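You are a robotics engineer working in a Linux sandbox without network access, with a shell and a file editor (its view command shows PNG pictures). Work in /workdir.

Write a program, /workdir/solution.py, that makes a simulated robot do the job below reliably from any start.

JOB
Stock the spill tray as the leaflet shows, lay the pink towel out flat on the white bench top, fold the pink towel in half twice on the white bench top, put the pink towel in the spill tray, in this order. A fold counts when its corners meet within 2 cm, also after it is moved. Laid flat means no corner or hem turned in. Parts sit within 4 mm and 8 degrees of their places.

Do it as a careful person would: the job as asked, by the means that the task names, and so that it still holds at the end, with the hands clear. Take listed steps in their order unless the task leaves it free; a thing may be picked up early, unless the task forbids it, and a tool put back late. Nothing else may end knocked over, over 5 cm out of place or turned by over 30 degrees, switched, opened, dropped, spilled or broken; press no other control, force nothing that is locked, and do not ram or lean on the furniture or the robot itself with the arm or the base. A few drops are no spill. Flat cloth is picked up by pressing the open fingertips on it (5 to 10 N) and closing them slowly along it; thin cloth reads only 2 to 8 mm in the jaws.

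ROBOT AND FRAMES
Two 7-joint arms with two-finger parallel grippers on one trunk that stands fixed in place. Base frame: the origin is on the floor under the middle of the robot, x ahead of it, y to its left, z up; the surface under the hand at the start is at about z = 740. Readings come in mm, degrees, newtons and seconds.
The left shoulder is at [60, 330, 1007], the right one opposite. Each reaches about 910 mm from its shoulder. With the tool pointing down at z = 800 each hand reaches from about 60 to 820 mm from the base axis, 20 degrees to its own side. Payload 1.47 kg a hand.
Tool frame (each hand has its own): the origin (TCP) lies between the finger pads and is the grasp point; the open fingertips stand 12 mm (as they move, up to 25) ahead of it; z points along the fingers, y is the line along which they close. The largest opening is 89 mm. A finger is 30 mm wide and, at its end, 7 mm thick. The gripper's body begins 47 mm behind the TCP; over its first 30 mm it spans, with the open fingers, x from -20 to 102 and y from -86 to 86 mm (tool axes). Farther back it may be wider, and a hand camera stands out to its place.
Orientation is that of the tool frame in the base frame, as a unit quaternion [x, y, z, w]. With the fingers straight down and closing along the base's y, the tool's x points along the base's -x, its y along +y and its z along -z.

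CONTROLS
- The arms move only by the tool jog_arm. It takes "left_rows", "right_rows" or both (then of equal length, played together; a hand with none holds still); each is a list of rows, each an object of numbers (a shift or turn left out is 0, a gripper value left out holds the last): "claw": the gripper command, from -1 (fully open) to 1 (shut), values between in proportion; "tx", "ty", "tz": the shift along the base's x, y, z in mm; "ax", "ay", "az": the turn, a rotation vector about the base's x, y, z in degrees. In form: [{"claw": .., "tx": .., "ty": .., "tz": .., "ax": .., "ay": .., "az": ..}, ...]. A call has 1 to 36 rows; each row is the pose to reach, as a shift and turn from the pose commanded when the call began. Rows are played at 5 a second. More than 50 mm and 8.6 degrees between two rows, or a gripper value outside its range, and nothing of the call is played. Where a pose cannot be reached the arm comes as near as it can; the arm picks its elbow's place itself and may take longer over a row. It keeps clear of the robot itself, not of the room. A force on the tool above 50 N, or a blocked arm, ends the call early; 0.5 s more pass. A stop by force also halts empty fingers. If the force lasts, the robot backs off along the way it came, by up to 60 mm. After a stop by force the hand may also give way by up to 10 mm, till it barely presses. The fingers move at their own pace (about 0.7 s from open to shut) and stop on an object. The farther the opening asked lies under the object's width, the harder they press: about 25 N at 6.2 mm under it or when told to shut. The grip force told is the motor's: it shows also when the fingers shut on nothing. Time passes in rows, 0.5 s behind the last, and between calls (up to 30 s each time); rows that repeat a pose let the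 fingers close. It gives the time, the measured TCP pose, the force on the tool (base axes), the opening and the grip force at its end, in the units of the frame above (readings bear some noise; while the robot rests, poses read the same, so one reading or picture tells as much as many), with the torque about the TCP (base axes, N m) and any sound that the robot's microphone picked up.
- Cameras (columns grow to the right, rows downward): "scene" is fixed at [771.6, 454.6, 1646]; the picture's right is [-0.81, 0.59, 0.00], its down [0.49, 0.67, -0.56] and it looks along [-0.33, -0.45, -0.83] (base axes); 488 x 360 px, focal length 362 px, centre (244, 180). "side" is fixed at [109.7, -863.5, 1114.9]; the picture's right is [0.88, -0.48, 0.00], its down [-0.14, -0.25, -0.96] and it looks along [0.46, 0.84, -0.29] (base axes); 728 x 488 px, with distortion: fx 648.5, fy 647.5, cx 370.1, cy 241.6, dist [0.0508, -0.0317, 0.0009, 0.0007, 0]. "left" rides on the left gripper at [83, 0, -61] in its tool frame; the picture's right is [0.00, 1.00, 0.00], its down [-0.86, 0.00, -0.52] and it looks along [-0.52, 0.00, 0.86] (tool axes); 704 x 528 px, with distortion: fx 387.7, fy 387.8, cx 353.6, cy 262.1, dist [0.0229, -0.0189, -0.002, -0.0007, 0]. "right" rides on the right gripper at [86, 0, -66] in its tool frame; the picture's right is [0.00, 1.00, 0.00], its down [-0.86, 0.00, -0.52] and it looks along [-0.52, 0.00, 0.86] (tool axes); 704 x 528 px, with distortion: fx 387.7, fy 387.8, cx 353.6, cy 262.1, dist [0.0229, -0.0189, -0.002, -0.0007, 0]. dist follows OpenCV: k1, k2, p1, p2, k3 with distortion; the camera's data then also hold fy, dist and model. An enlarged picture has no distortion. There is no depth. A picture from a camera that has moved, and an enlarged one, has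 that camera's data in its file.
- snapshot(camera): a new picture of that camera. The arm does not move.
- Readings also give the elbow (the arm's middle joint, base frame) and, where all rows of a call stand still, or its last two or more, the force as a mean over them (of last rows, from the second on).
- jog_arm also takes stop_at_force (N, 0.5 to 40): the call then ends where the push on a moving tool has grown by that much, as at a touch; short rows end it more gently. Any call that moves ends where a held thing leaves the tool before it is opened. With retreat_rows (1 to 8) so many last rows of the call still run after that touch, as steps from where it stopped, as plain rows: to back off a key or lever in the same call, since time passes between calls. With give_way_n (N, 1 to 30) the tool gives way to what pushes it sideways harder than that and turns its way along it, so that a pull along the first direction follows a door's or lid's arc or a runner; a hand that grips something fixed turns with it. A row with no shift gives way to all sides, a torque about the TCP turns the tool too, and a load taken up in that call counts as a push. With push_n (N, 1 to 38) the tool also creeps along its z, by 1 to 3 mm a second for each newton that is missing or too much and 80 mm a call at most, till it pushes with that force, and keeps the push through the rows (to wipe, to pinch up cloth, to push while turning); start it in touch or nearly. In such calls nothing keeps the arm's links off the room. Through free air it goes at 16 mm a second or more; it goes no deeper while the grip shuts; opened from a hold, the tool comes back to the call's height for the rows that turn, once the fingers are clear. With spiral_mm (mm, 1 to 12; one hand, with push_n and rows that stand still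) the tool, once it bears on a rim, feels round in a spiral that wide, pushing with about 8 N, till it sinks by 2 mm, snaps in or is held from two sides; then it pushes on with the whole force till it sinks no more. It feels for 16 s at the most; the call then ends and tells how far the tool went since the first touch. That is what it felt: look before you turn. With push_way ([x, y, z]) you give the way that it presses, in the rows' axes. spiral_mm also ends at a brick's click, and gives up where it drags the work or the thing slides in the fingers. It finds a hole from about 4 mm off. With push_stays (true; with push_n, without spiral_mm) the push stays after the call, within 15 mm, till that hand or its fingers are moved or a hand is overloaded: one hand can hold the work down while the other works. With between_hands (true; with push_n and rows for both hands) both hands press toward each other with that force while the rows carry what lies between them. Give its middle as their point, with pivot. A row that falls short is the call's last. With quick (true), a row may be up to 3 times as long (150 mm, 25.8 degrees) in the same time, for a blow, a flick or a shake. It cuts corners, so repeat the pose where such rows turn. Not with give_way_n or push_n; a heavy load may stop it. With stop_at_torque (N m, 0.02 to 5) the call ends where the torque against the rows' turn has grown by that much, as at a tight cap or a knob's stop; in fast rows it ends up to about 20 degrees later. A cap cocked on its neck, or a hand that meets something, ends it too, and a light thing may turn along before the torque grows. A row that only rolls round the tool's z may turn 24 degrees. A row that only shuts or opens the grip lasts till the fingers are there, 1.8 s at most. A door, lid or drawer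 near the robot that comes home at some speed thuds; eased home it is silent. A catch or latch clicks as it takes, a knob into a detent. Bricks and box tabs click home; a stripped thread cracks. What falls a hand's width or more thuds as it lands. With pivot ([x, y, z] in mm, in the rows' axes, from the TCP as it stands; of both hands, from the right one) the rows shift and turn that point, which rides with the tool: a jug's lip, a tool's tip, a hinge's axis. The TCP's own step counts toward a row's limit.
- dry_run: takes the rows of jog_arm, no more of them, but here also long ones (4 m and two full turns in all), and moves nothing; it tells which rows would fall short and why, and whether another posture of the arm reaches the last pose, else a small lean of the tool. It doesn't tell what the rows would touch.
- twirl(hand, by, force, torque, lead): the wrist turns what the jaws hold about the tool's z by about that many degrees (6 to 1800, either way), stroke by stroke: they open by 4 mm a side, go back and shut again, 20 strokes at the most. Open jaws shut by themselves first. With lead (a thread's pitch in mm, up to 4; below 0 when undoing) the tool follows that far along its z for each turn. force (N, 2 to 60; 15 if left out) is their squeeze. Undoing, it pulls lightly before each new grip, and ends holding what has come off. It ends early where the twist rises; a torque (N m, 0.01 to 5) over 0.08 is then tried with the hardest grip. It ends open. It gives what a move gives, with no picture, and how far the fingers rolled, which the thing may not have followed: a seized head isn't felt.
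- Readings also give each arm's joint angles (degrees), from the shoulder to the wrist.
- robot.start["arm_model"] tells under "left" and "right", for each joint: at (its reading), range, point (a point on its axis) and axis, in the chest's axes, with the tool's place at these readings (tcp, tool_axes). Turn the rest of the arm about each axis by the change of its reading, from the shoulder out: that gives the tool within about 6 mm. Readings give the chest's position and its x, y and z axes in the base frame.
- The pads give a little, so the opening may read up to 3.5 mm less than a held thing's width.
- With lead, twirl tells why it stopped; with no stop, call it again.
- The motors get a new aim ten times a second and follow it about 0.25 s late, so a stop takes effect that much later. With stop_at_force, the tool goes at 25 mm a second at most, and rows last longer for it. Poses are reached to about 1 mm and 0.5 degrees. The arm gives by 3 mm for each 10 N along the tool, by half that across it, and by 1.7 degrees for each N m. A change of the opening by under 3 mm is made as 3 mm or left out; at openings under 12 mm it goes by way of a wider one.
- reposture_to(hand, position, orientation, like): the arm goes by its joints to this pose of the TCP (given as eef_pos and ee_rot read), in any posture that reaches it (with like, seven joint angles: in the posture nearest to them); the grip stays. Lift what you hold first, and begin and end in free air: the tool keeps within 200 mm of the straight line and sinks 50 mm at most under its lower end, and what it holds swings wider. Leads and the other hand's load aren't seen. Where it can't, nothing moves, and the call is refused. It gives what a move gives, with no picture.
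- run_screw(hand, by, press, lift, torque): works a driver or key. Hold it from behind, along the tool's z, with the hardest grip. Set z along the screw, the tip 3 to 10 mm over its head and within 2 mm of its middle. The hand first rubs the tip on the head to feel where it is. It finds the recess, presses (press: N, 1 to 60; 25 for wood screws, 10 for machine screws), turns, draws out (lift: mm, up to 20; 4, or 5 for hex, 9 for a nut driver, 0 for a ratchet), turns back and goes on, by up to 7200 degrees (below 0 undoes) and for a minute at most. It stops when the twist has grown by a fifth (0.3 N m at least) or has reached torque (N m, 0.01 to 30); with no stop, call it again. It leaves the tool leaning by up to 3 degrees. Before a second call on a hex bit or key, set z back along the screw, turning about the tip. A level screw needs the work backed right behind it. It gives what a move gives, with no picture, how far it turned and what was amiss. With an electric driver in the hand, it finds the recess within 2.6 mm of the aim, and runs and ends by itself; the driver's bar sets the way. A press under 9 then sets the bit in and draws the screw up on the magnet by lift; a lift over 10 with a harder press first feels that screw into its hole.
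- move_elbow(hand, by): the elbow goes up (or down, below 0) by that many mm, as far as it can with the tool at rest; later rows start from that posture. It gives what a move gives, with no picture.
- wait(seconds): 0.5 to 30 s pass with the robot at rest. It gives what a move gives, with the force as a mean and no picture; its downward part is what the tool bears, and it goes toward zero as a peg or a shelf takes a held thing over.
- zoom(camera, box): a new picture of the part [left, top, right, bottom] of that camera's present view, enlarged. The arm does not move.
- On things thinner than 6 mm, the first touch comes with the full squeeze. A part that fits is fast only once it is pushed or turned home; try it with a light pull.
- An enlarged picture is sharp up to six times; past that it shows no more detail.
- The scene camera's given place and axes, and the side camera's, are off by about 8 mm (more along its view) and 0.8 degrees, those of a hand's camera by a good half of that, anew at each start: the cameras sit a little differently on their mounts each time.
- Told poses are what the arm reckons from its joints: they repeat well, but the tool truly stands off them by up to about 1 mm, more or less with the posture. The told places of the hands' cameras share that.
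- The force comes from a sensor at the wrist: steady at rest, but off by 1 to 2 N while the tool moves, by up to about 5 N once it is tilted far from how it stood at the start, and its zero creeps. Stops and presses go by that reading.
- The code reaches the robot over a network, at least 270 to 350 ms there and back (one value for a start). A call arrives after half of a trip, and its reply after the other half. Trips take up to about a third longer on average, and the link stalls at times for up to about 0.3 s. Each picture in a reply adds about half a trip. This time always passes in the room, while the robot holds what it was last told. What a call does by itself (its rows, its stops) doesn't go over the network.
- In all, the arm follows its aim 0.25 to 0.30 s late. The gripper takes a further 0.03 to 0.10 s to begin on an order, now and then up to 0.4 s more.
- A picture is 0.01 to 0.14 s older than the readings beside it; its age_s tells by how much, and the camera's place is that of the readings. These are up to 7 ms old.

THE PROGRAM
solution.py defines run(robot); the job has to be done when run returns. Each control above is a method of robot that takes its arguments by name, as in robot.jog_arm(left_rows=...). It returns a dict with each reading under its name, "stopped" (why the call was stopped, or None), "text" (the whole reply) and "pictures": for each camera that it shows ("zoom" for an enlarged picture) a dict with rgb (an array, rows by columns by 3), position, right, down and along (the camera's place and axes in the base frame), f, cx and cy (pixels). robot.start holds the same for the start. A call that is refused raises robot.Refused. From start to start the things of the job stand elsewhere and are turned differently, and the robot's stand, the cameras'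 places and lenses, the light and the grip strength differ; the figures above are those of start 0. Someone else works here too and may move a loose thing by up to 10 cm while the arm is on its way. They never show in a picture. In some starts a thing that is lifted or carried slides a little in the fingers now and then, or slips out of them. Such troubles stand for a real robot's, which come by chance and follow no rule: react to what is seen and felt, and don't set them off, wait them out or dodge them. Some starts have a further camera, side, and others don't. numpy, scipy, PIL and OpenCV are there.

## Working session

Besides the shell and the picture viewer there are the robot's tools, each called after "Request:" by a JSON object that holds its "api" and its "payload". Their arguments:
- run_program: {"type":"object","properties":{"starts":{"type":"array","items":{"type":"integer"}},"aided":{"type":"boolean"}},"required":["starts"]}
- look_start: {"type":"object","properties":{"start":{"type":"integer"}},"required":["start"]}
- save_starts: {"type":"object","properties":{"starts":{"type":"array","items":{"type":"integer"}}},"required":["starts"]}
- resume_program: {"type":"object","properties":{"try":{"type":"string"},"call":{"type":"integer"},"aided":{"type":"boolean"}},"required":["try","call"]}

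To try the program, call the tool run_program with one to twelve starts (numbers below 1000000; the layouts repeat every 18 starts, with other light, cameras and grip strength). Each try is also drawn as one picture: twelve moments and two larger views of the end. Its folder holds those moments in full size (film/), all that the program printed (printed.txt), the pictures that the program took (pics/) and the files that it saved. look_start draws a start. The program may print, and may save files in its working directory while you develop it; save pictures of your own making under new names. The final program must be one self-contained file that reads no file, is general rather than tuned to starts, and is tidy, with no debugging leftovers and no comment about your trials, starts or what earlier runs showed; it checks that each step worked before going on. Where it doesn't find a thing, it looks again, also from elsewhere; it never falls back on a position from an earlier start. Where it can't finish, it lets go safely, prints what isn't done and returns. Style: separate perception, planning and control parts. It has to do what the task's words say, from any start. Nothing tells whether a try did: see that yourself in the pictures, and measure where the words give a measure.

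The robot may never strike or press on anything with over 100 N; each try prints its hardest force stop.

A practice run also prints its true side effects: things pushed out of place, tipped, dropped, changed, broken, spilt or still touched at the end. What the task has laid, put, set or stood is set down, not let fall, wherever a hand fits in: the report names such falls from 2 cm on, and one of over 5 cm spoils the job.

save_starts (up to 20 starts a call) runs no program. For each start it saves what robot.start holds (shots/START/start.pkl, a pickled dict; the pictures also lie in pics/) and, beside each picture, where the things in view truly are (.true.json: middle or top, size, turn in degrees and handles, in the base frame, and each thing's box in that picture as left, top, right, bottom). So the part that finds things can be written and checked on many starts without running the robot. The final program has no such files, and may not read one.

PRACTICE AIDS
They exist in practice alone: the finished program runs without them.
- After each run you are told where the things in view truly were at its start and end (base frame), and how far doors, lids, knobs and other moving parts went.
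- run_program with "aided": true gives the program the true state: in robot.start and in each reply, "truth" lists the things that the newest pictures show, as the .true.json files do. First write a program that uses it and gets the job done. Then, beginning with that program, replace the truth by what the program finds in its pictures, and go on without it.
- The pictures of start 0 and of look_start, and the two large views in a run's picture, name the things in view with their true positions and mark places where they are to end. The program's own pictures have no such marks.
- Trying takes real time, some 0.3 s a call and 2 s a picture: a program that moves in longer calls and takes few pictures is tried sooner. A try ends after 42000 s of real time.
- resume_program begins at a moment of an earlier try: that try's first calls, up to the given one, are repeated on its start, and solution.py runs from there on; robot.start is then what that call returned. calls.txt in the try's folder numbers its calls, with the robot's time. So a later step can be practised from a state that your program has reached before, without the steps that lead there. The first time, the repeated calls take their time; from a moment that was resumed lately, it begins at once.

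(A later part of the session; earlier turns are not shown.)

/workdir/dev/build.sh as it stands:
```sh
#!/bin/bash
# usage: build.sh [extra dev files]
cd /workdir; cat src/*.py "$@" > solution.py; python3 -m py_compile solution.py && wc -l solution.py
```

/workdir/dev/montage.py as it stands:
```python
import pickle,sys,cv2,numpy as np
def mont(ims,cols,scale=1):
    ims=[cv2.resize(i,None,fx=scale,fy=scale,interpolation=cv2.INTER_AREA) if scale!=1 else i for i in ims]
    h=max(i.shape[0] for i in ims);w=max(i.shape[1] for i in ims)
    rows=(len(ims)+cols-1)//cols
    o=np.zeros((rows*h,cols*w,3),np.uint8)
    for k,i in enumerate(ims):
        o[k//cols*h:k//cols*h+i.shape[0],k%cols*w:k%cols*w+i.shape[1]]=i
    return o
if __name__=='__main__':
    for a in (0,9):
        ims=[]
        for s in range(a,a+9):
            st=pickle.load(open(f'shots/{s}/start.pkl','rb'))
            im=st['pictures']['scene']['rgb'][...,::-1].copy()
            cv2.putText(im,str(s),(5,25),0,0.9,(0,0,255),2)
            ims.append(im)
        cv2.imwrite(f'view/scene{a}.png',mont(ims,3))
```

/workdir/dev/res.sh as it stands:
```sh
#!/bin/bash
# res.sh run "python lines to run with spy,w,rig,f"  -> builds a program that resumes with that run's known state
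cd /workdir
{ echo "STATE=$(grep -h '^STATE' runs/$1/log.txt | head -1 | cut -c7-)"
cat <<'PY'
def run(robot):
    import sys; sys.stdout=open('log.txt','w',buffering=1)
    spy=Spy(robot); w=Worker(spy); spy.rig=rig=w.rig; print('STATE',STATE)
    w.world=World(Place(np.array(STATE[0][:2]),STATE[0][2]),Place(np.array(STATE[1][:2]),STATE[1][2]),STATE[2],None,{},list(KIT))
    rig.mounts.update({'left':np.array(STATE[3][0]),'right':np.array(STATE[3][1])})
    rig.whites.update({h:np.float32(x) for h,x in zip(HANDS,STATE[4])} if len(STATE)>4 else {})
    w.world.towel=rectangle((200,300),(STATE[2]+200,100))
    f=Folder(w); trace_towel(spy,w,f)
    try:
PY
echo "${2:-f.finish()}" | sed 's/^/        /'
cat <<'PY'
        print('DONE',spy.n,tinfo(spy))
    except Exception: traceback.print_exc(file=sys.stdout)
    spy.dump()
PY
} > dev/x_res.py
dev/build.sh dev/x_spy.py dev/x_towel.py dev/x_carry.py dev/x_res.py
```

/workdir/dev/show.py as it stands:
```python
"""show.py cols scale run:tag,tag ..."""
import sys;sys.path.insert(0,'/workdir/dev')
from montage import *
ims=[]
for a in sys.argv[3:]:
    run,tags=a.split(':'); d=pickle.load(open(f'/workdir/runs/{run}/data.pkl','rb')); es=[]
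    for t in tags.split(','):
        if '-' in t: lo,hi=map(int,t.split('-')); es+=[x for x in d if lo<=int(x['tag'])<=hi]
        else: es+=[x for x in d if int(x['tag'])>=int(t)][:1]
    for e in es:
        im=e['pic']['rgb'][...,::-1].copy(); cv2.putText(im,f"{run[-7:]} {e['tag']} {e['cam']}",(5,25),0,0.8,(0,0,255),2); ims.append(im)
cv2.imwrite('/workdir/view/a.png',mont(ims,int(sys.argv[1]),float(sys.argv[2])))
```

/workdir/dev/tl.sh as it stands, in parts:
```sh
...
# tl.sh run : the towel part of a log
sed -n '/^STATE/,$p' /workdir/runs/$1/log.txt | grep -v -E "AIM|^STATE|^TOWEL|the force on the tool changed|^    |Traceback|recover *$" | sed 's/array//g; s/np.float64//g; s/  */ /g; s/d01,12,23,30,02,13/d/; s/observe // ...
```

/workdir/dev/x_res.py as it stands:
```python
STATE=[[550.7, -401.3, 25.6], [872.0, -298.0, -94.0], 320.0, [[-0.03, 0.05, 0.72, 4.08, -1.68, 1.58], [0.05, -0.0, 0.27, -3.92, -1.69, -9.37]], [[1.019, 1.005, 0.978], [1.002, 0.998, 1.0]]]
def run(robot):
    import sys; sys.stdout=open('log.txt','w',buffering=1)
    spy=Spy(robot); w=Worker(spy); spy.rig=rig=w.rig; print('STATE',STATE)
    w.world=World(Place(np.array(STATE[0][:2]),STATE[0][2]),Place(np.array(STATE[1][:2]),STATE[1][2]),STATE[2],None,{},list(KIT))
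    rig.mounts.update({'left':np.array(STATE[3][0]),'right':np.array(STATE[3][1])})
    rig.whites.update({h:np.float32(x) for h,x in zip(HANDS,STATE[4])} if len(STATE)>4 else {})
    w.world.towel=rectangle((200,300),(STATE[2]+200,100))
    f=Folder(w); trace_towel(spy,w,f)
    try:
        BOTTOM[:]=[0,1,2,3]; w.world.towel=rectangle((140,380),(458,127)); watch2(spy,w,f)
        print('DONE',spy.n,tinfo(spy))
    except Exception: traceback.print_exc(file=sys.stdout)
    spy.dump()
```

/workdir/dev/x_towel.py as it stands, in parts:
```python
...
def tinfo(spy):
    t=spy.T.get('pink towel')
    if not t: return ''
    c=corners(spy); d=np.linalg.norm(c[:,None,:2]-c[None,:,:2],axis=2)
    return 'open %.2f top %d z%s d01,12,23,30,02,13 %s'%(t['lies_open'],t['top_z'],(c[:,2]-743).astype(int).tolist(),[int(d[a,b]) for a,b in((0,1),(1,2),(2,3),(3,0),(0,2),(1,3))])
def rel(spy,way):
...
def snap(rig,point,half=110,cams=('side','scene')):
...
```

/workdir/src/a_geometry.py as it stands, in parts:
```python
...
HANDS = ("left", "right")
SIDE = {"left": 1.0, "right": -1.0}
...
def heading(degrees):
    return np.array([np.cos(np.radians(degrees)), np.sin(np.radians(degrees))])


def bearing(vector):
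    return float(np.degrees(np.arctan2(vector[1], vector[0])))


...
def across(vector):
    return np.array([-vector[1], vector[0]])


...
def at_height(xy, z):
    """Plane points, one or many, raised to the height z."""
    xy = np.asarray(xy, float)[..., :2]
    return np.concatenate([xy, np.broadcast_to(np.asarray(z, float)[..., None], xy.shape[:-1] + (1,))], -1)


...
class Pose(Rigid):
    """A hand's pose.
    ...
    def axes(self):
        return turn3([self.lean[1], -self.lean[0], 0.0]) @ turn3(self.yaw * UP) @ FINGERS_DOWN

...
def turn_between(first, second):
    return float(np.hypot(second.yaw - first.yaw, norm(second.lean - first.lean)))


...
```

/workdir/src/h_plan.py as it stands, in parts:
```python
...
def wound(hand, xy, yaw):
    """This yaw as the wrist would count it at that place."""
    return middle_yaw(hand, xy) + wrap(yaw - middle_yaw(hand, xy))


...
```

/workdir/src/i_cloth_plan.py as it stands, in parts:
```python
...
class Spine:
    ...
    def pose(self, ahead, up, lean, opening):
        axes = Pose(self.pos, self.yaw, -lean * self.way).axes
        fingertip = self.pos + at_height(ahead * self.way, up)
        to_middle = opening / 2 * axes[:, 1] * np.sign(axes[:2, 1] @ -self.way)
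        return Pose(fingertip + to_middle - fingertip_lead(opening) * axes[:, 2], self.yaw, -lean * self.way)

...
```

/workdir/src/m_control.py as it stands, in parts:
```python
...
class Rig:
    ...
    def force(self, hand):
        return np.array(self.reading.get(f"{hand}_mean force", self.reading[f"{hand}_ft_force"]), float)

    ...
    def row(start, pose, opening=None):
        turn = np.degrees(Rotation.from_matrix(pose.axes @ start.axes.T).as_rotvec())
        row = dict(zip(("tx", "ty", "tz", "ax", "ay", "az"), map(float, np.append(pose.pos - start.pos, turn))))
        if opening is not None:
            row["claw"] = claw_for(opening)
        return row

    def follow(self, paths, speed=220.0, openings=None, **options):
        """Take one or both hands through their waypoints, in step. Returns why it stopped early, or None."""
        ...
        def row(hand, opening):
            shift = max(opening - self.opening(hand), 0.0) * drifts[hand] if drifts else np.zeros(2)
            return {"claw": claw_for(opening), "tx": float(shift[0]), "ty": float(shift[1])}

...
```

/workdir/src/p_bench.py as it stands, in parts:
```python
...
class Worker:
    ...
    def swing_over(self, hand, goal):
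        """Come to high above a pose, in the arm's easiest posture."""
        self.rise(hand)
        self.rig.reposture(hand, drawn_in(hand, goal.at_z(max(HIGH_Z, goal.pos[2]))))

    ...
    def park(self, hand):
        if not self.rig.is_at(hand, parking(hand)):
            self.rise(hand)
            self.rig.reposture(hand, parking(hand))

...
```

```bash
cd /workdir; for r in $(ls -d runs/03[0-9]_* runs/04[0-7]_*); do echo "== $r"; grep -hE "observe f2|take \{'right|pinched|closed|scoop" $r/log.txt | sed -E "s/ cover .*sides/ /; s/mis.*top/top/; s/d01,12,23,30,02,13//; s/np.float64//g" | cut -c1-170 | tail -4; done; ls runs/036_start17
```

```text
== runs/030_start17
== runs/031_start17
  [93 t846] observe f2  [191 130 178 132] top 770 z[0, 20, 12, 6]  [4, 4, 3, 5, 8, 2] REL [[5, 2], [8, 2], [4, 0]]
  [99] take {'right': '0@67'} {'r': ([-1, 2], 20.0)}
  [107 t891] observe f2  [169  71 169 124] top 805 z[4, 14, 5, 4]  [36, 5, 15, 22, 37, 13] REL [[12, 19], [24, 29], [19, 31]]
== runs/032_start17
  [2 t847] observe f2  [191 129 177 134] top 770 z[0, 20, 12, 6]  [4, 4, 3, 5, 8, 2] REL [[5, 2], [8, 2], [4, 0]]
  [8] take {'right': '0@68'} {'r': ([-1, 1], 20.8)}
  [9] pinched [466. -11. 779.] 20.8 [-0.3 -1.   7.1] open 0.20 top 786 z[-1, 22, 14, 6]  [3, 6, 3, 6, 9, 5]  REL [[6, 3], [9, 1], [3, -2]]
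  [25 t901] observe f2  [171  73 168 125] top 803 z[4, 14, 4, 4]  [41, 5, 24, 20, 43, 22] REL [[32, 30], [16, 12], [27, 32]]
== runs/033_start17
  [2 t847] observe f2  [191 130 177 134] top 770 z[0, 20, 12, 6]  [4, 4, 3, 5, 8, 2] REL [[5, 2], [8, 2], [4, 0]]
  [8] take {'right': '0@68'} {'r': ([-3, 3], 20.0)}
  [35 t908] observe f2  [182 100 164 137] top 793 z[0, 13, 6, 0]  [87, 9, 5, 80, 83, 8] REL [[7, 80], [11, 83], [2, 87]]
== runs/034_start17
  [2 t847] observe f2  [191 130 177 133] top 770 z[0, 20, 12, 6]  [4, 4, 3, 5, 8, 2] REL [[5, 2], [8, 2], [4, 0]]
  [8] take {'right': '0@79'} {'r': ([-2, 4], 22.0)}
  [33 t905] observe f2  [161 115 165 141] top 787 z[0, 21, 12, 6]  [10, 13, 3, 5, 8, 12] REL [[5, 2], [7, 5], [-6, 8]]
== runs/035_start17
  [2 t847] observe f2  [191 130 177 134] top 770 z[0, 20, 12, 6]  [4, 4, 3, 5, 8, 2] REL [[5, 2], [8, 2], [4, 0]]
  [8] take {'right': '0@78'} {'r': ([-2, 4], 20.8)}
  [33 t910] observe f2  [181 124 183 138] top 772 z[0, 21, 12, 6]  [12, 12, 4, 6, 9, 13] REL [[4, 5], [4, 9], [-8, 10]]
== runs/036_start17
  [2 t847] observe f2  [191 130 177 134] top 770 z[0, 20, 12, 6]  [4, 4, 3, 5, 8, 2] REL [[5, 2], [8, 2], [4, 0]]
  [11] take {'right': '0@78'} {'r': ([-2, 2], 21.6)}
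  [18 t899] observe f2  [172 119 160 110] top 793 z[4, 17, 5, 4]  [46, 8, 22, 20, 42, 28] REL [[12, 17], [18, 39], [12, 45]] well -22 [ 3. -5.]
== runs/037_start17
  [2 t847] observe f2  [191 130 177 133] top 770 z[0, 20, 12, 6]  [4, 4, 3, 5, 8, 2] REL [[5, 2], [8, 2], [4, 0]]
  [8] take {'right': '0@77'} {'r': ([-2, 3], 21.6)}
  [34 t912] observe f2  [180 133 176 137] top 772 z[0, 21, 12, 6]  [9, 7, 2, 9, 10, 5] REL [[-2, 9], [0, 10], [-7, 7]]
== runs/038_start17
  [2 t847] observe f2  [191 130 177 133] top 770 z[0, 20, 12, 6]  [4, 4, 3, 5, 8, 2] REL [[5, 2], [8, 2], [4, 0]]
  [8] take {'right': '0@77'} {'r': ([0, 2], 20.8)}
  [35 t909] observe f2  [180 103 166  88] top 797 z[4, 20, 12, 6]  [22, 7, 4, 16, 20, 7] REL [[10, 13], [14, 15], [9, 20]] well -24 [-1. -8.]
== runs/039_start17
  [2 t847] observe f2  [191 130 177 134] top 770 z[0, 20, 12, 6]  [4, 4, 3, 5, 8, 2] REL [[5, 2], [8, 2], [4, 0]]
  [8] take {'right': '0@136'} {'r': ([-1, 3], 20.0)}
  [9] pinched 20.0 7.08 top 792.0 corners [[-97, -64, 0], [-103, -66, 6], [-106, -65, 12], [-100, -63, 20]]
  [30 t907] observe f2  [155 136 153 124] top 795 z[0, 1, 4, 1]  [44, 24, 13, 11, 24, 33] REL [[42, 16], [11, 4], [18, 16]]
== runs/040_start17
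  [2 t847] observe f2  [191 130 177 133] top 770 z[0, 20, 12, 6]  [4, 4, 3, 5, 8, 2] REL [[5, 2], [8, 2], [4, 0]]
  [8] take {'right': '0@71'} {'r': ([-2, 4], 20.8)}
  [28 t896] observe f2  [183 116 164  45] top 813 z[4, 16, 5, 4]  [57, 15, 14, 30, 44, 28] REL [[5, 30], [5, 44], [-3, 57]] well -16 [-28. -22.]
== runs/041_start17
  [2 t847] observe f2  [191 130 177 134] top 770 z[0, 20, 12, 6]  [4, 4, 3, 5, 8, 2] REL [[5, 2], [8, 2], [4, 0]]
  [8] take {'right': '0@78'} {'r': ([-3, 4], 21.6)}
  [27 t901] observe f2  [153 107 185 128] top 789 z[4, 23, 15, 9]  [22, 10, 8, 11, 19, 14] REL [[5, 11], [6, 19], [-4, 22]] well -16 [  4. -12.]
== runs/042_start17
  [2 t847] observe f2  [191 130 177 133] top 770 z[0, 20, 12, 6]  [4, 4, 3, 5, 8, 2] REL [[5, 2], [8, 2], [4, 0]]
  [8] closed 10.0 4.0 top 772.0 corners [[-159, -65, 0], [-164, -69, 6], [-159, -67, 12], [-149, -65, 20]]
  [27 t895] observe f2  [178 134 165 127] top 775 z[5, 28, 11, 0]  [47, 0, 53, 9, 47, 53] REL [[7, 7], [53, -3], [53, -3]]
== runs/043_start17
  [2 t847] observe f2  [191 130 177 133] top 770 z[0, 20, 12, 6]  [4, 4, 3, 5, 8, 2] REL [[5, 2], [8, 2], [4, 0]]
  [8] closed 10.0 4.0 top 772.0 corners [[-159, -65, 0], [-164, -69, 6], [-159, -67, 12], [-149, -65, 20]]
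  [33 t902] observe f2  [194 135 178 132] top 772 z[0, 19, 10, 3]  [12, 5, 5, 21, 17, 10] REL [[21, -6], [17, -3], [12, -1]]
== runs/044_start17
  [72 t785] observe f2  [180 135 187 138] top 769 z[19, 0, 5, 12]  [11, 9, 5, 4, 4, 14] REL [[7, 6], [10, 11], [6, 10]]
  [82 t809] scoop (9.6, (4.19))
== runs/045_start17
  [2 t787] observe f2  [179 135 187 139] top 769 z[19, 0, 5, 12]  [11, 9, 5, 4, 4, 14] REL [[7, 6], [10, 11], [6, 10]]
  [12 t809] scoop (11.6, (6.04))
  [20 t835] observe f2  [180 141 163 122] top 779 z[24, 4, 12, 17]  [9, 6, 7, 5, 4, 8] REL [[-6, 0], [-5, 7], [-9, 3]] well -9 [ 11. -13.]
== runs/046_start17
== runs/047_start17
calls.txt
data.pkl
film
film.png
log.txt
pics
printed.txt
solution.py
```

```bash
cd /workdir; cat > dev/x_carry.py <<'E'
def pair_poses(C,gamma,s,gap,vee,back,z=790,swap=False):
    w=heading(gamma); n=across(w)*np.sign(across(w)@(np.array([1.,1]) if gamma>90 else [-1,1]))*(-1 if swap else 1)
    out={}
    for h in HANDS:
        o=SIDE[h]*n; tip=at_height(np.array(C)+s*w+gap/2*o,z)
        p=Pose(tip,wound(h,tip,bearing(o)),-vee*o-back*w); out[h]=replace(p,pos=tip-25*p.axes[:,2])
    return out
def dry(rig,poses):
    r=rig.robot.dry_run(**{h+'_rows':[rig.row(rig.pose(h),p[h]) for p in poses] for h in HANDS}); return r
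def explore(spy,w):
    rig=w.rig
    for C,gamma in (((500,150),135),((450,150),110)):
        P=pair_poses(C,gamma,0,260,10,0,900)
        for h in HANDS: w.park(h)
        for h in HANDS: w.swing_over(h,P[h])
        print(rig.follow({h:[P[h]] for h in HANDS}),[rig.reading[h+'_elbow'] for h in HANDS])
        for s in (-188,0,170):
            for vee in (0,6,12,20):
                r=dry(rig,[pair_poses(C,gamma,s,g,vee,0) for g in (260,200,160,140,120,110,100,90,80)])
                print(gamma,s,vee,{k:v for k,v in r.items() if k not in('truth','pictures','text')} if (s,vee)==(-188,0) else '',r['text'][:330].replace('\n',' | '))
E
dev/res.sh 048_start10 "explore(spy,w)"
```

```text
2472 solution.py
```

Request:
{"api": "resume_program", "payload": {"try": "052_start10", "call": 354, "aided": true}}

```text
start 10: the program ran to its end; ended at 860 s after 35 calls; force stops 0; side effects: none; picture: runs/054_start10/film.png
truly, at the start (base frame, mm): spill tray middle [552.0, -402.0, 756.0], turned 26.0 degrees; disinfectant bottle middle [763.0, 202.0, 796.0], turned -31.0 degrees; absorbent shaker middle [660.0, 171.0, 785.0], turned 12.0 degrees; glove pack middle [433.0, 369.0, 782.0], turned -27.0 degrees; waste bag roll middle [824.0, 286.0, 787.0], turned -118.0 degrees; wipe pack middle [688.0, 39.0, 777.0], turned -21.0 degrees; pink towel middle [449.0, -66.0, 760.0], its own corners [[476.0, -41.0, 743.0], [507.0, -177.0, 743.0], [361.0, -170.0, 743.0], [433.0, -14.0, 794.0]], 32% lying open; white bench top top [678.0, -130.0, 740.0], turned -90.0 degrees; spill tray top [566.0, -433.0, 744.0], turned 26.0 degrees
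truly, at the end (base frame, mm): spill tray middle [552.0, -402.0, 756.0], turned 26.0 degrees; disinfectant bottle middle [423.0, -354.0, 800.0], turned -64.0 degrees; absorbent shaker middle [472.0, -332.0, 789.0], turned -24.0 degrees; glove pack middle [517.0, -309.0, 786.0], turned -154.0 degrees; waste bag roll middle [554.0, -291.0, 791.0], turned -152.0 degrees; wipe pack middle [596.0, -272.0, 781.0], turned -65.0 degrees; pink towel middle [458.0, 127.0, 746.0], its own corners [[390.0, 312.0, 743.0], [399.0, -57.0, 743.0], [401.0, -63.0, 748.0], [383.0, 312.0, 750.0]], 50% lying open; white bench top top [678.0, -130.0, 740.0], turned -90.0 degrees; spill tray top [566.0, -433.0, 744.0], turned 26.0 degrees
```

```bash
cd /workdir; tail -n +2 runs/054_start10/log.txt | cut -c1-420 | head -30
```

```text
None [[214.0, 336.0, 1262.1], [113.1, -274.9, 1294.9]]
135 -188 0 {'stopped': None, 'every row is in reach': ''} every row is in reach
135 -188 6  every row is in reach
135 -188 12  left hand would fall short: row 1 (row 1: the arm is stretched; short by 7.0 mm and 0.0 degrees; another posture of the arm reaches the last pose)
135 -188 20  left hand would fall short: row 1, 2 (row 1: the arm is stretched; short by 32.0 mm and 1.0 degrees; another posture of the arm reaches the last pose)
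135 0 0  every row is in reach
135 0 6  every row is in reach
135 0 12  every row is in reach
135 0 20  every row is in reach
135 170 0  every row is in reach
135 170 6  every row is in reach
135 170 12  every row is in reach
135 170 20  every row is in reach
None [[219.9, 336.9, 1258.0], [100.9, -265.0, 1294.9]]
110 -188 0 {'stopped': None, 'every row is in reach': ''} every row is in reach
110 -188 6  every row is in reach
110 -188 12  every row is in reach
110 -188 20  every row is in reach
110 0 0  every row is in reach
110 0 6  every row is in reach
110 0 12  every row is in reach
110 0 20  every row is in reach
110 170 0  every row is in reach
110 170 6  every row is in reach
110 170 12  every row is in reach
110 170 20  right hand would fall short: row 1, 2 (row 1: the arm would meet the other arm; short by 28.0 mm and 1.0 degrees; another posture of the arm reaches the last pose)
DONE 35 open 0.50 top 763 z[0, 0, 5, 7] d01,12,23,30,02,13 [369, 6, 375, 7, 375, 369]
REAL 26 {'reposture_to': 12, 'jog_arm': 5, 'dry_run': 9} 0 pics
```

```bash
cd /workdir; python - <<'E'
s=open('dev/x_carry.py').read()
s=s[:s.index('def dry')]+'''
def explore(spy,w):
    rig=w.rig
    for C,gamma,swap in (((500,150),135,False),((450,120),90,False)):
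        P=pair_poses(C,gamma,-150 if gamma==90 else 0,260,10,0,900)
        for h in HANDS: w.park(h)
        for h in HANDS: w.swing_over(h,P[h])
        print(rig.follow({h:[P[h]] for h in HANDS}))
        for s,vee,back in ((-188,10,0),(-188,0,0),(0,5,0),(150,10,15),(150,0,15)):
            Ps=[pair_poses(C,gamma,s,g,vee,back,810) for g in (170,100)]
            r0=rig.follow({h:[Ps[0][h]] for h in HANDS},200); r=rig.follow({h:[Ps[1][h]] for h in HANDS},60,openings=dict.fromkeys(HANDS,50))
            print(gamma,s,vee,back,r0,r,[((rig.pose(h).pos-Ps[1][h].pos).round().tolist(),round(turn_between(rig.pose(h),Ps[1][h]))) for h in HANDS],[rig.force(h).round().tolist() for h in HANDS],[l for l in rig.reading['text'].splitlines() if 'short' in l or 'meet' in l])
            if s==-188 and vee==0 or s==150 and vee: snap(rig,rig.pose('left').pos+[0,0,150],260,('side','scene'))
'''
open('dev/x_carry.py','w').write(s)
E
dev/res.sh 048_start10 "explore(spy,w)"
```

```text
2472 solution.py
```

Request:
{"api": "resume_program", "payload": {"try": "052_start10", "call": 354, "aided": true}}

```text
start 10: the program ran to its end; ended at 889 s after 36 calls; force stops 8, the hardest at 62 N; side effects: none; picture: runs/055_start10/film.png
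truly, at the start (base frame, mm): spill tray middle [552.0, -402.0, 756.0], turned 26.0 degrees; disinfectant bottle middle [763.0, 202.0, 796.0], turned -31.0 degrees; absorbent shaker middle [660.0, 171.0, 785.0], turned 12.0 degrees; glove pack middle [433.0, 369.0, 782.0], turned -27.0 degrees; waste bag roll middle [824.0, 286.0, 787.0], turned -118.0 degrees; wipe pack middle [688.0, 39.0, 777.0], turned -21.0 degrees; pink towel middle [449.0, -66.0, 760.0], its own corners [[476.0, -41.0, 743.0], [507.0, -177.0, 743.0], [361.0, -170.0, 743.0], [433.0, -14.0, 794.0]], 32% lying open; white bench top top [678.0, -130.0, 740.0], turned -90.0 degrees; spill tray top [566.0, -433.0, 744.0], turned 26.0 degrees
truly, at the end (base frame, mm): spill tray middle [552.0, -402.0, 756.0], turned 26.0 degrees; disinfectant bottle middle [423.0, -354.0, 800.0], turned -64.0 degrees; absorbent shaker middle [472.0, -332.0, 789.0], turned -24.0 degrees; glove pack middle [517.0, -309.0, 786.0], turned -154.0 degrees; waste bag roll middle [554.0, -291.0, 791.0], turned -152.0 degrees; wipe pack middle [596.0, -272.0, 781.0], turned -65.0 degrees; pink towel middle [458.0, 127.0, 746.0], its own corners [[390.0, 312.0, 743.0], [399.0, -57.0, 743.0], [401.0, -63.0, 748.0], [383.0, 312.0, 750.0]], 50% lying open; white bench top top [678.0, -130.0, 740.0], turned -90.0 degrees; spill tray top [566.0, -433.0, 744.0], turned 26.0 degrees
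```

```bash
cd /workdir; tail -n +2 runs/055_start10/log.txt | cut -c1-420 | head -30; python dev/show.py 4 0.5 055_start10:0-99
```

```text
None
  [6] stopped: stopped in row 4 (right hand): the force on the tool passed its limit at 53 N (the reading
135 -188 10 0 None stopped in row 4 (right hand): the force on the tool passed its limit at 53 N (the readings are from after the stop) (hand on the other arm); the commanded pose is now the measured one [([16.0, 34.0, 1.0], 6), ([-19.0, -14.0, 1.0], 5)] [[0.0, -0.0, 1.0], [-1.0, 1.0, 2.0]] []
  [8] stopped: stopped in row 4 (left hand): the force on the tool passed its limit at 51 N (the readings
135 -188 0 0 the arm fell short stopped in row 4 (left hand): the force on the tool passed its limit at 51 N (the readings are from after the stop) (hand on the other arm); the commanded pose is now the measured one [([29.0, 41.0, -1.0], 4), ([-39.0, -37.0, -20.0], 1)] [[0.0, -3.0, -1.0], [-2.0, -0.0, -3.0]] ['left hand out of reach, approached as far as the arm can: row 4 (row 4: the arm would meet the other arm; sh
  [11] stopped: stopped in row 5 (right hand): the force on the tool passed its limit at 57 N (the reading
135 0 5 0 the arm fell short stopped in row 5 (right hand): the force on the tool passed its limit at 57 N (the readings are from after the stop) (hand on the other arm); the commanded pose is now the measured one [([19.0, 30.0, -3.0], 5), ([-32.0, -33.0, -17.0], 3)] [[1.0, -1.0, -2.0], [-1.0, -0.0, -1.0]] []
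  [13] stopped: stopped in row 4 (left hand): the force on the tool passed its limit at 56 N (the readings
135 150 10 15 None stopped in row 4 (left hand): the force on the tool passed its limit at 56 N (the readings are from after the stop) (hand on the other arm); the commanded pose is now the measured one [([18.0, 25.0, 7.0], 5), ([-23.0, -19.0, -4.0], 5)] [[1.0, 1.0, -0.0], [-1.0, -0.0, -1.0]] []
  [16] stopped: stopped in row 3 (right hand): the force on the tool passed its limit at 62 N (the reading
135 150 0 15 the arm fell short stopped in row 3 (right hand): the force on the tool passed its limit at 62 N (the readings are from after the stop) (hand on the other arm); the commanded pose is now the measured one [([32.0, 35.0, -4.0], 7), ([-35.0, -39.0, -11.0], 3)] [[0.0, -2.0, -2.0], [-0.0, -1.0, -2.0]] []
None
  [25] stopped: stopped in row 4 (left hand): the force on the tool passed its limit at 52 N (the readings
90 -188 10 0 None stopped in row 4 (left hand): the force on the tool passed its limit at 52 N (the readings are from after the stop) (hand on the other arm); the commanded pose is now the measured one [([-30.0, -11.0, 1.0], 9), ([22.0, -15.0, 2.0], 7)] [[1.0, 0.0, 0.0], [2.0, 0.0, 0.0]] []
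90 -188 0 0 the arm fell short the arm fell short [([-60.0, -5.0, -6.0], 2), ([44.0, -8.0, 5.0], 2)] [[-38.0, 3.0, -0.0], [39.0, -3.0, 0.0]] ['left hand out of reach, approached as far as the arm can: row 1 (row 1: the arm would meet the other arm; short by 11.0 mm and 0.0 degrees)']
  [29] stopped: stopped in row 5 (left hand): the force on the tool passed its limit at 58 N (the readings
  [30] stopped: stopped in row 7 (right hand): the force on the tool passed its limit at 59 N (the reading
90 0 5 0 stopped in row 5 (left hand): the force on the tool passed its limit at 58 N (the readings are from after the stop) (hand on the other arm); the commanded pose is now the measured one stopped in row 7 (right hand): the force on the tool passed its limit at 59 N (the readings are from after the stop) (hand on the other arm); the commanded pose is now the measured one [([-40.0, -22.0, -11.0], 6), ([35.0, -32.0
90 150 10 15 the arm fell short the arm fell short [([-38.0, -100.0, -8.0], 10), ([32.0, -130.0, 4.0], 10)] [[-9.0, -4.0, -2.0], [10.0, 5.0, 2.0]] ['right hand out of reach, approached as far as the arm can: row 1 (row 1: the arm is stretched; short by 10.0 mm and 1.0 degrees)']
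90 150 0 15 the arm fell short the arm fell short [([-33.0, -67.0, -3.0], 8), ([35.0, -122.0, 2.0], 13)] [[1.0, 0.0, 0.0], [0.0, 0.0, -0.0]] ['right hand out of reach, approached as far as the arm can: row 1 (row 1: the arm is stretched; short by 9.0 mm and 1.0 degrees)']
DONE 35 open 0.50 top 763 z[0, 0, 5, 7] d01,12,23,30,02,13 [369, 6, 375, 7, 375, 369]
REAL 49 {'reposture_to': 14, 'jog_arm': 30, 'zoom': 4} 4 pics
```

View /workdir/view/a.png

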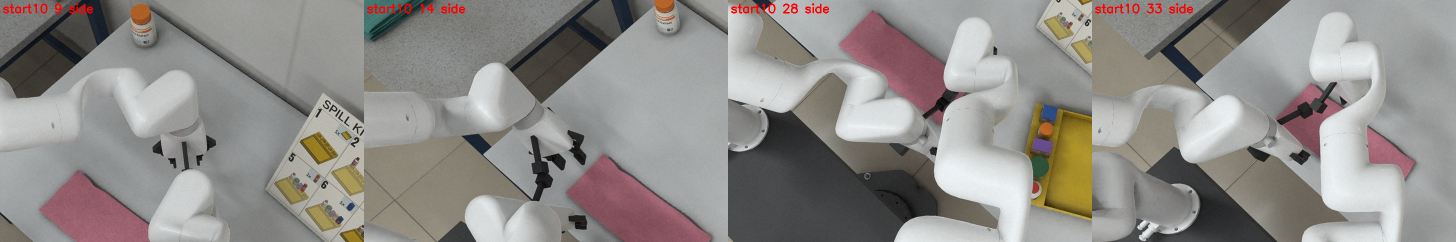

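```bash
cd /workdir; sed -i 's/wound(h,tip,bearing(o))/wound(h,tip,bearing(-o))/; s/openings=dict.fromkeys(HANDS,50))/openings=dict.fromkeys(HANDS,50),stop_at_force=8)/; s/((-188,10,0),(-188,0,0),(0,5,0),(150,10,15),(150,0,15))/((-188,10,0),(-188,0,0),(0,5,0),(150,10,15),(150,0,15)) if gamma>90 else ((-188,10,0),(-188,0,0),(0,10,0),(100,10,0))/' dev/x_carry.py; dev/res.sh 048_start10 "explore(spy,w)"
```

```text
2472 solution.py
```

Request:
{"api": "resume_program", "payload": {"try": "052_start10", "call": 354, "aided": true}}

```text
start 10: the program ran to its end; ended at 910 s after 37 calls; force stops 0; side effects: none; picture: runs/056_start10/film.png
truly, at the start (base frame, mm): spill tray middle [552.0, -402.0, 756.0], turned 26.0 degrees; disinfectant bottle middle [763.0, 202.0, 796.0], turned -31.0 degrees; absorbent shaker middle [660.0, 171.0, 785.0], turned 12.0 degrees; glove pack middle [433.0, 369.0, 782.0], turned -27.0 degrees; waste bag roll middle [824.0, 286.0, 787.0], turned -118.0 degrees; wipe pack middle [688.0, 39.0, 777.0], turned -21.0 degrees; pink towel middle [449.0, -66.0, 760.0], its own corners [[476.0, -41.0, 743.0], [507.0, -177.0, 743.0], [361.0, -170.0, 743.0], [433.0, -14.0, 794.0]], 32% lying open; white bench top top [678.0, -130.0, 740.0], turned -90.0 degrees; spill tray top [566.0, -433.0, 744.0], turned 26.0 degrees
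truly, at the end (base frame, mm): spill tray middle [552.0, -402.0, 756.0], turned 26.0 degrees; absorbent shaker middle [472.0, -332.0, 789.0], turned -24.0 degrees; glove pack middle [517.0, -309.0, 786.0], turned -154.0 degrees; waste bag roll middle [554.0, -291.0, 791.0], turned -152.0 degrees; wipe pack middle [596.0, -272.0, 781.0], turned -65.0 degrees; pink towel middle [458.0, 127.0, 746.0], its own corners [[390.0, 312.0, 743.0], [399.0, -57.0, 743.0], [401.0, -63.0, 748.0], [383.0, 312.0, 750.0]], 50% lying open; white bench top top [678.0, -130.0, 740.0], turned -90.0 degrees; spill tray top [566.0, -433.0, 744.0], turned 26.0 degrees
```

```bash
cd /workdir; tail -n +2 runs/056_start10/log.txt | cut -c1-330 | head -30; python dev/show.py 3 0.6 056_start10:0-99
```

```text
None
135 -188 10 0 None the arm fell short [([13.0, 12.0, 1.0], 0), ([-19.0, -21.0, 1.0], 2)] [[0.0, 0.0, -0.0], [0.0, 0.0, 0.0]] ['right hand out of reach, approached as far as the arm can: row 2 (row 2: joint 1, 7 at its end (1 is at the shoulder); short by 11.0 mm and 1.0 degrees)']
135 -188 0 0 the arm fell short the arm fell short [([13.0, 13.0, -1.0], 3), ([-21.0, -26.0, 2.0], 8)] [[0.0, -0.0, -0.0], [0.0, 0.0, 0.0]] ['right hand out of reach, approached as far as the arm can: row 1 (row 1: joint 1, 7 at its end (1 is at the shoulder); short by 10.0 mm and 2.0 degrees)']
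135 0 5 0 None None [([-1.0, -2.0, -1.0], 0), ([0.0, -0.0, -0.0], 0)] [[0.0, 0.0, 0.0], [0.0, 0.0, 0.0]] []
135 150 10 15 the arm fell short the arm fell short [([68.0, -52.0, 0.0], 9), ([84.0, -92.0, 1.0], 13)] [[0.0, 0.0, 0.0], [0.0, 0.0, -0.0]] ['right hand out of reach, approached as far as the arm can: row 1 (row 1: joint 1 at its end (1 is at the shoulder); short by 11.0 mm and 1.0 degrees)']
135 150 0 15 the arm fell short the arm fell short [([55.0, -28.0, -0.0], 8), ([81.0, -95.0, 1.0], 14)] [[0.0, -0.0, -0.0], [0.0, 0.0, 0.0]] ['right hand out of reach, approached as far as the arm can: row 1 (row 1: joint 1 at its end (1 is at the shoulder); short by 11.0 mm and 1.0 degrees)']
None
90 -188 10 0 None None [([0.0, 1.0, -1.0], 0), ([-0.0, -1.0, 1.0], 0)] [[0.0, 0.0, 0.0], [1.0, 0.0, -0.0]] []
90 -188 0 0 None the arm fell short [([-34.0, -0.0, -0.0], 0), ([23.0, 0.0, -1.0], 1)] [[0.0, 0.0, 0.0], [1.0, 0.0, -0.0]] ['left hand out of reach, approached as far as the arm can: row 1 (row 1: the arm would meet the other arm; short by 11.0 mm and 0.0 degrees)']
90 0 10 0 None None [([-1.0, 1.0, -1.0], 0), ([1.0, -0.0, 0.0], 0)] [[0.0, 0.0, -0.0], [1.0, 0.0, -0.0]] []
90 100 10 0 the arm fell short the arm fell short [([-18.0, -24.0, -1.0], 0), ([16.0, -38.0, -0.0], 0)] [[0.0, 0.0, -0.0], [1.0, 0.0, -0.0]] ['right hand out of reach, approached as far as the arm can: row 1 (row 1: the arm is stretched; short by 7.0 mm and 0.0 degrees)']
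DONE 36 open 0.50 top 763 z[0, 0, 5, 7] d01,12,23,30,02,13 [369, 6, 375, 7, 375, 369]
REAL 61 {'reposture_to': 16, 'jog_arm': 42, 'zoom': 3} 3 pics
```

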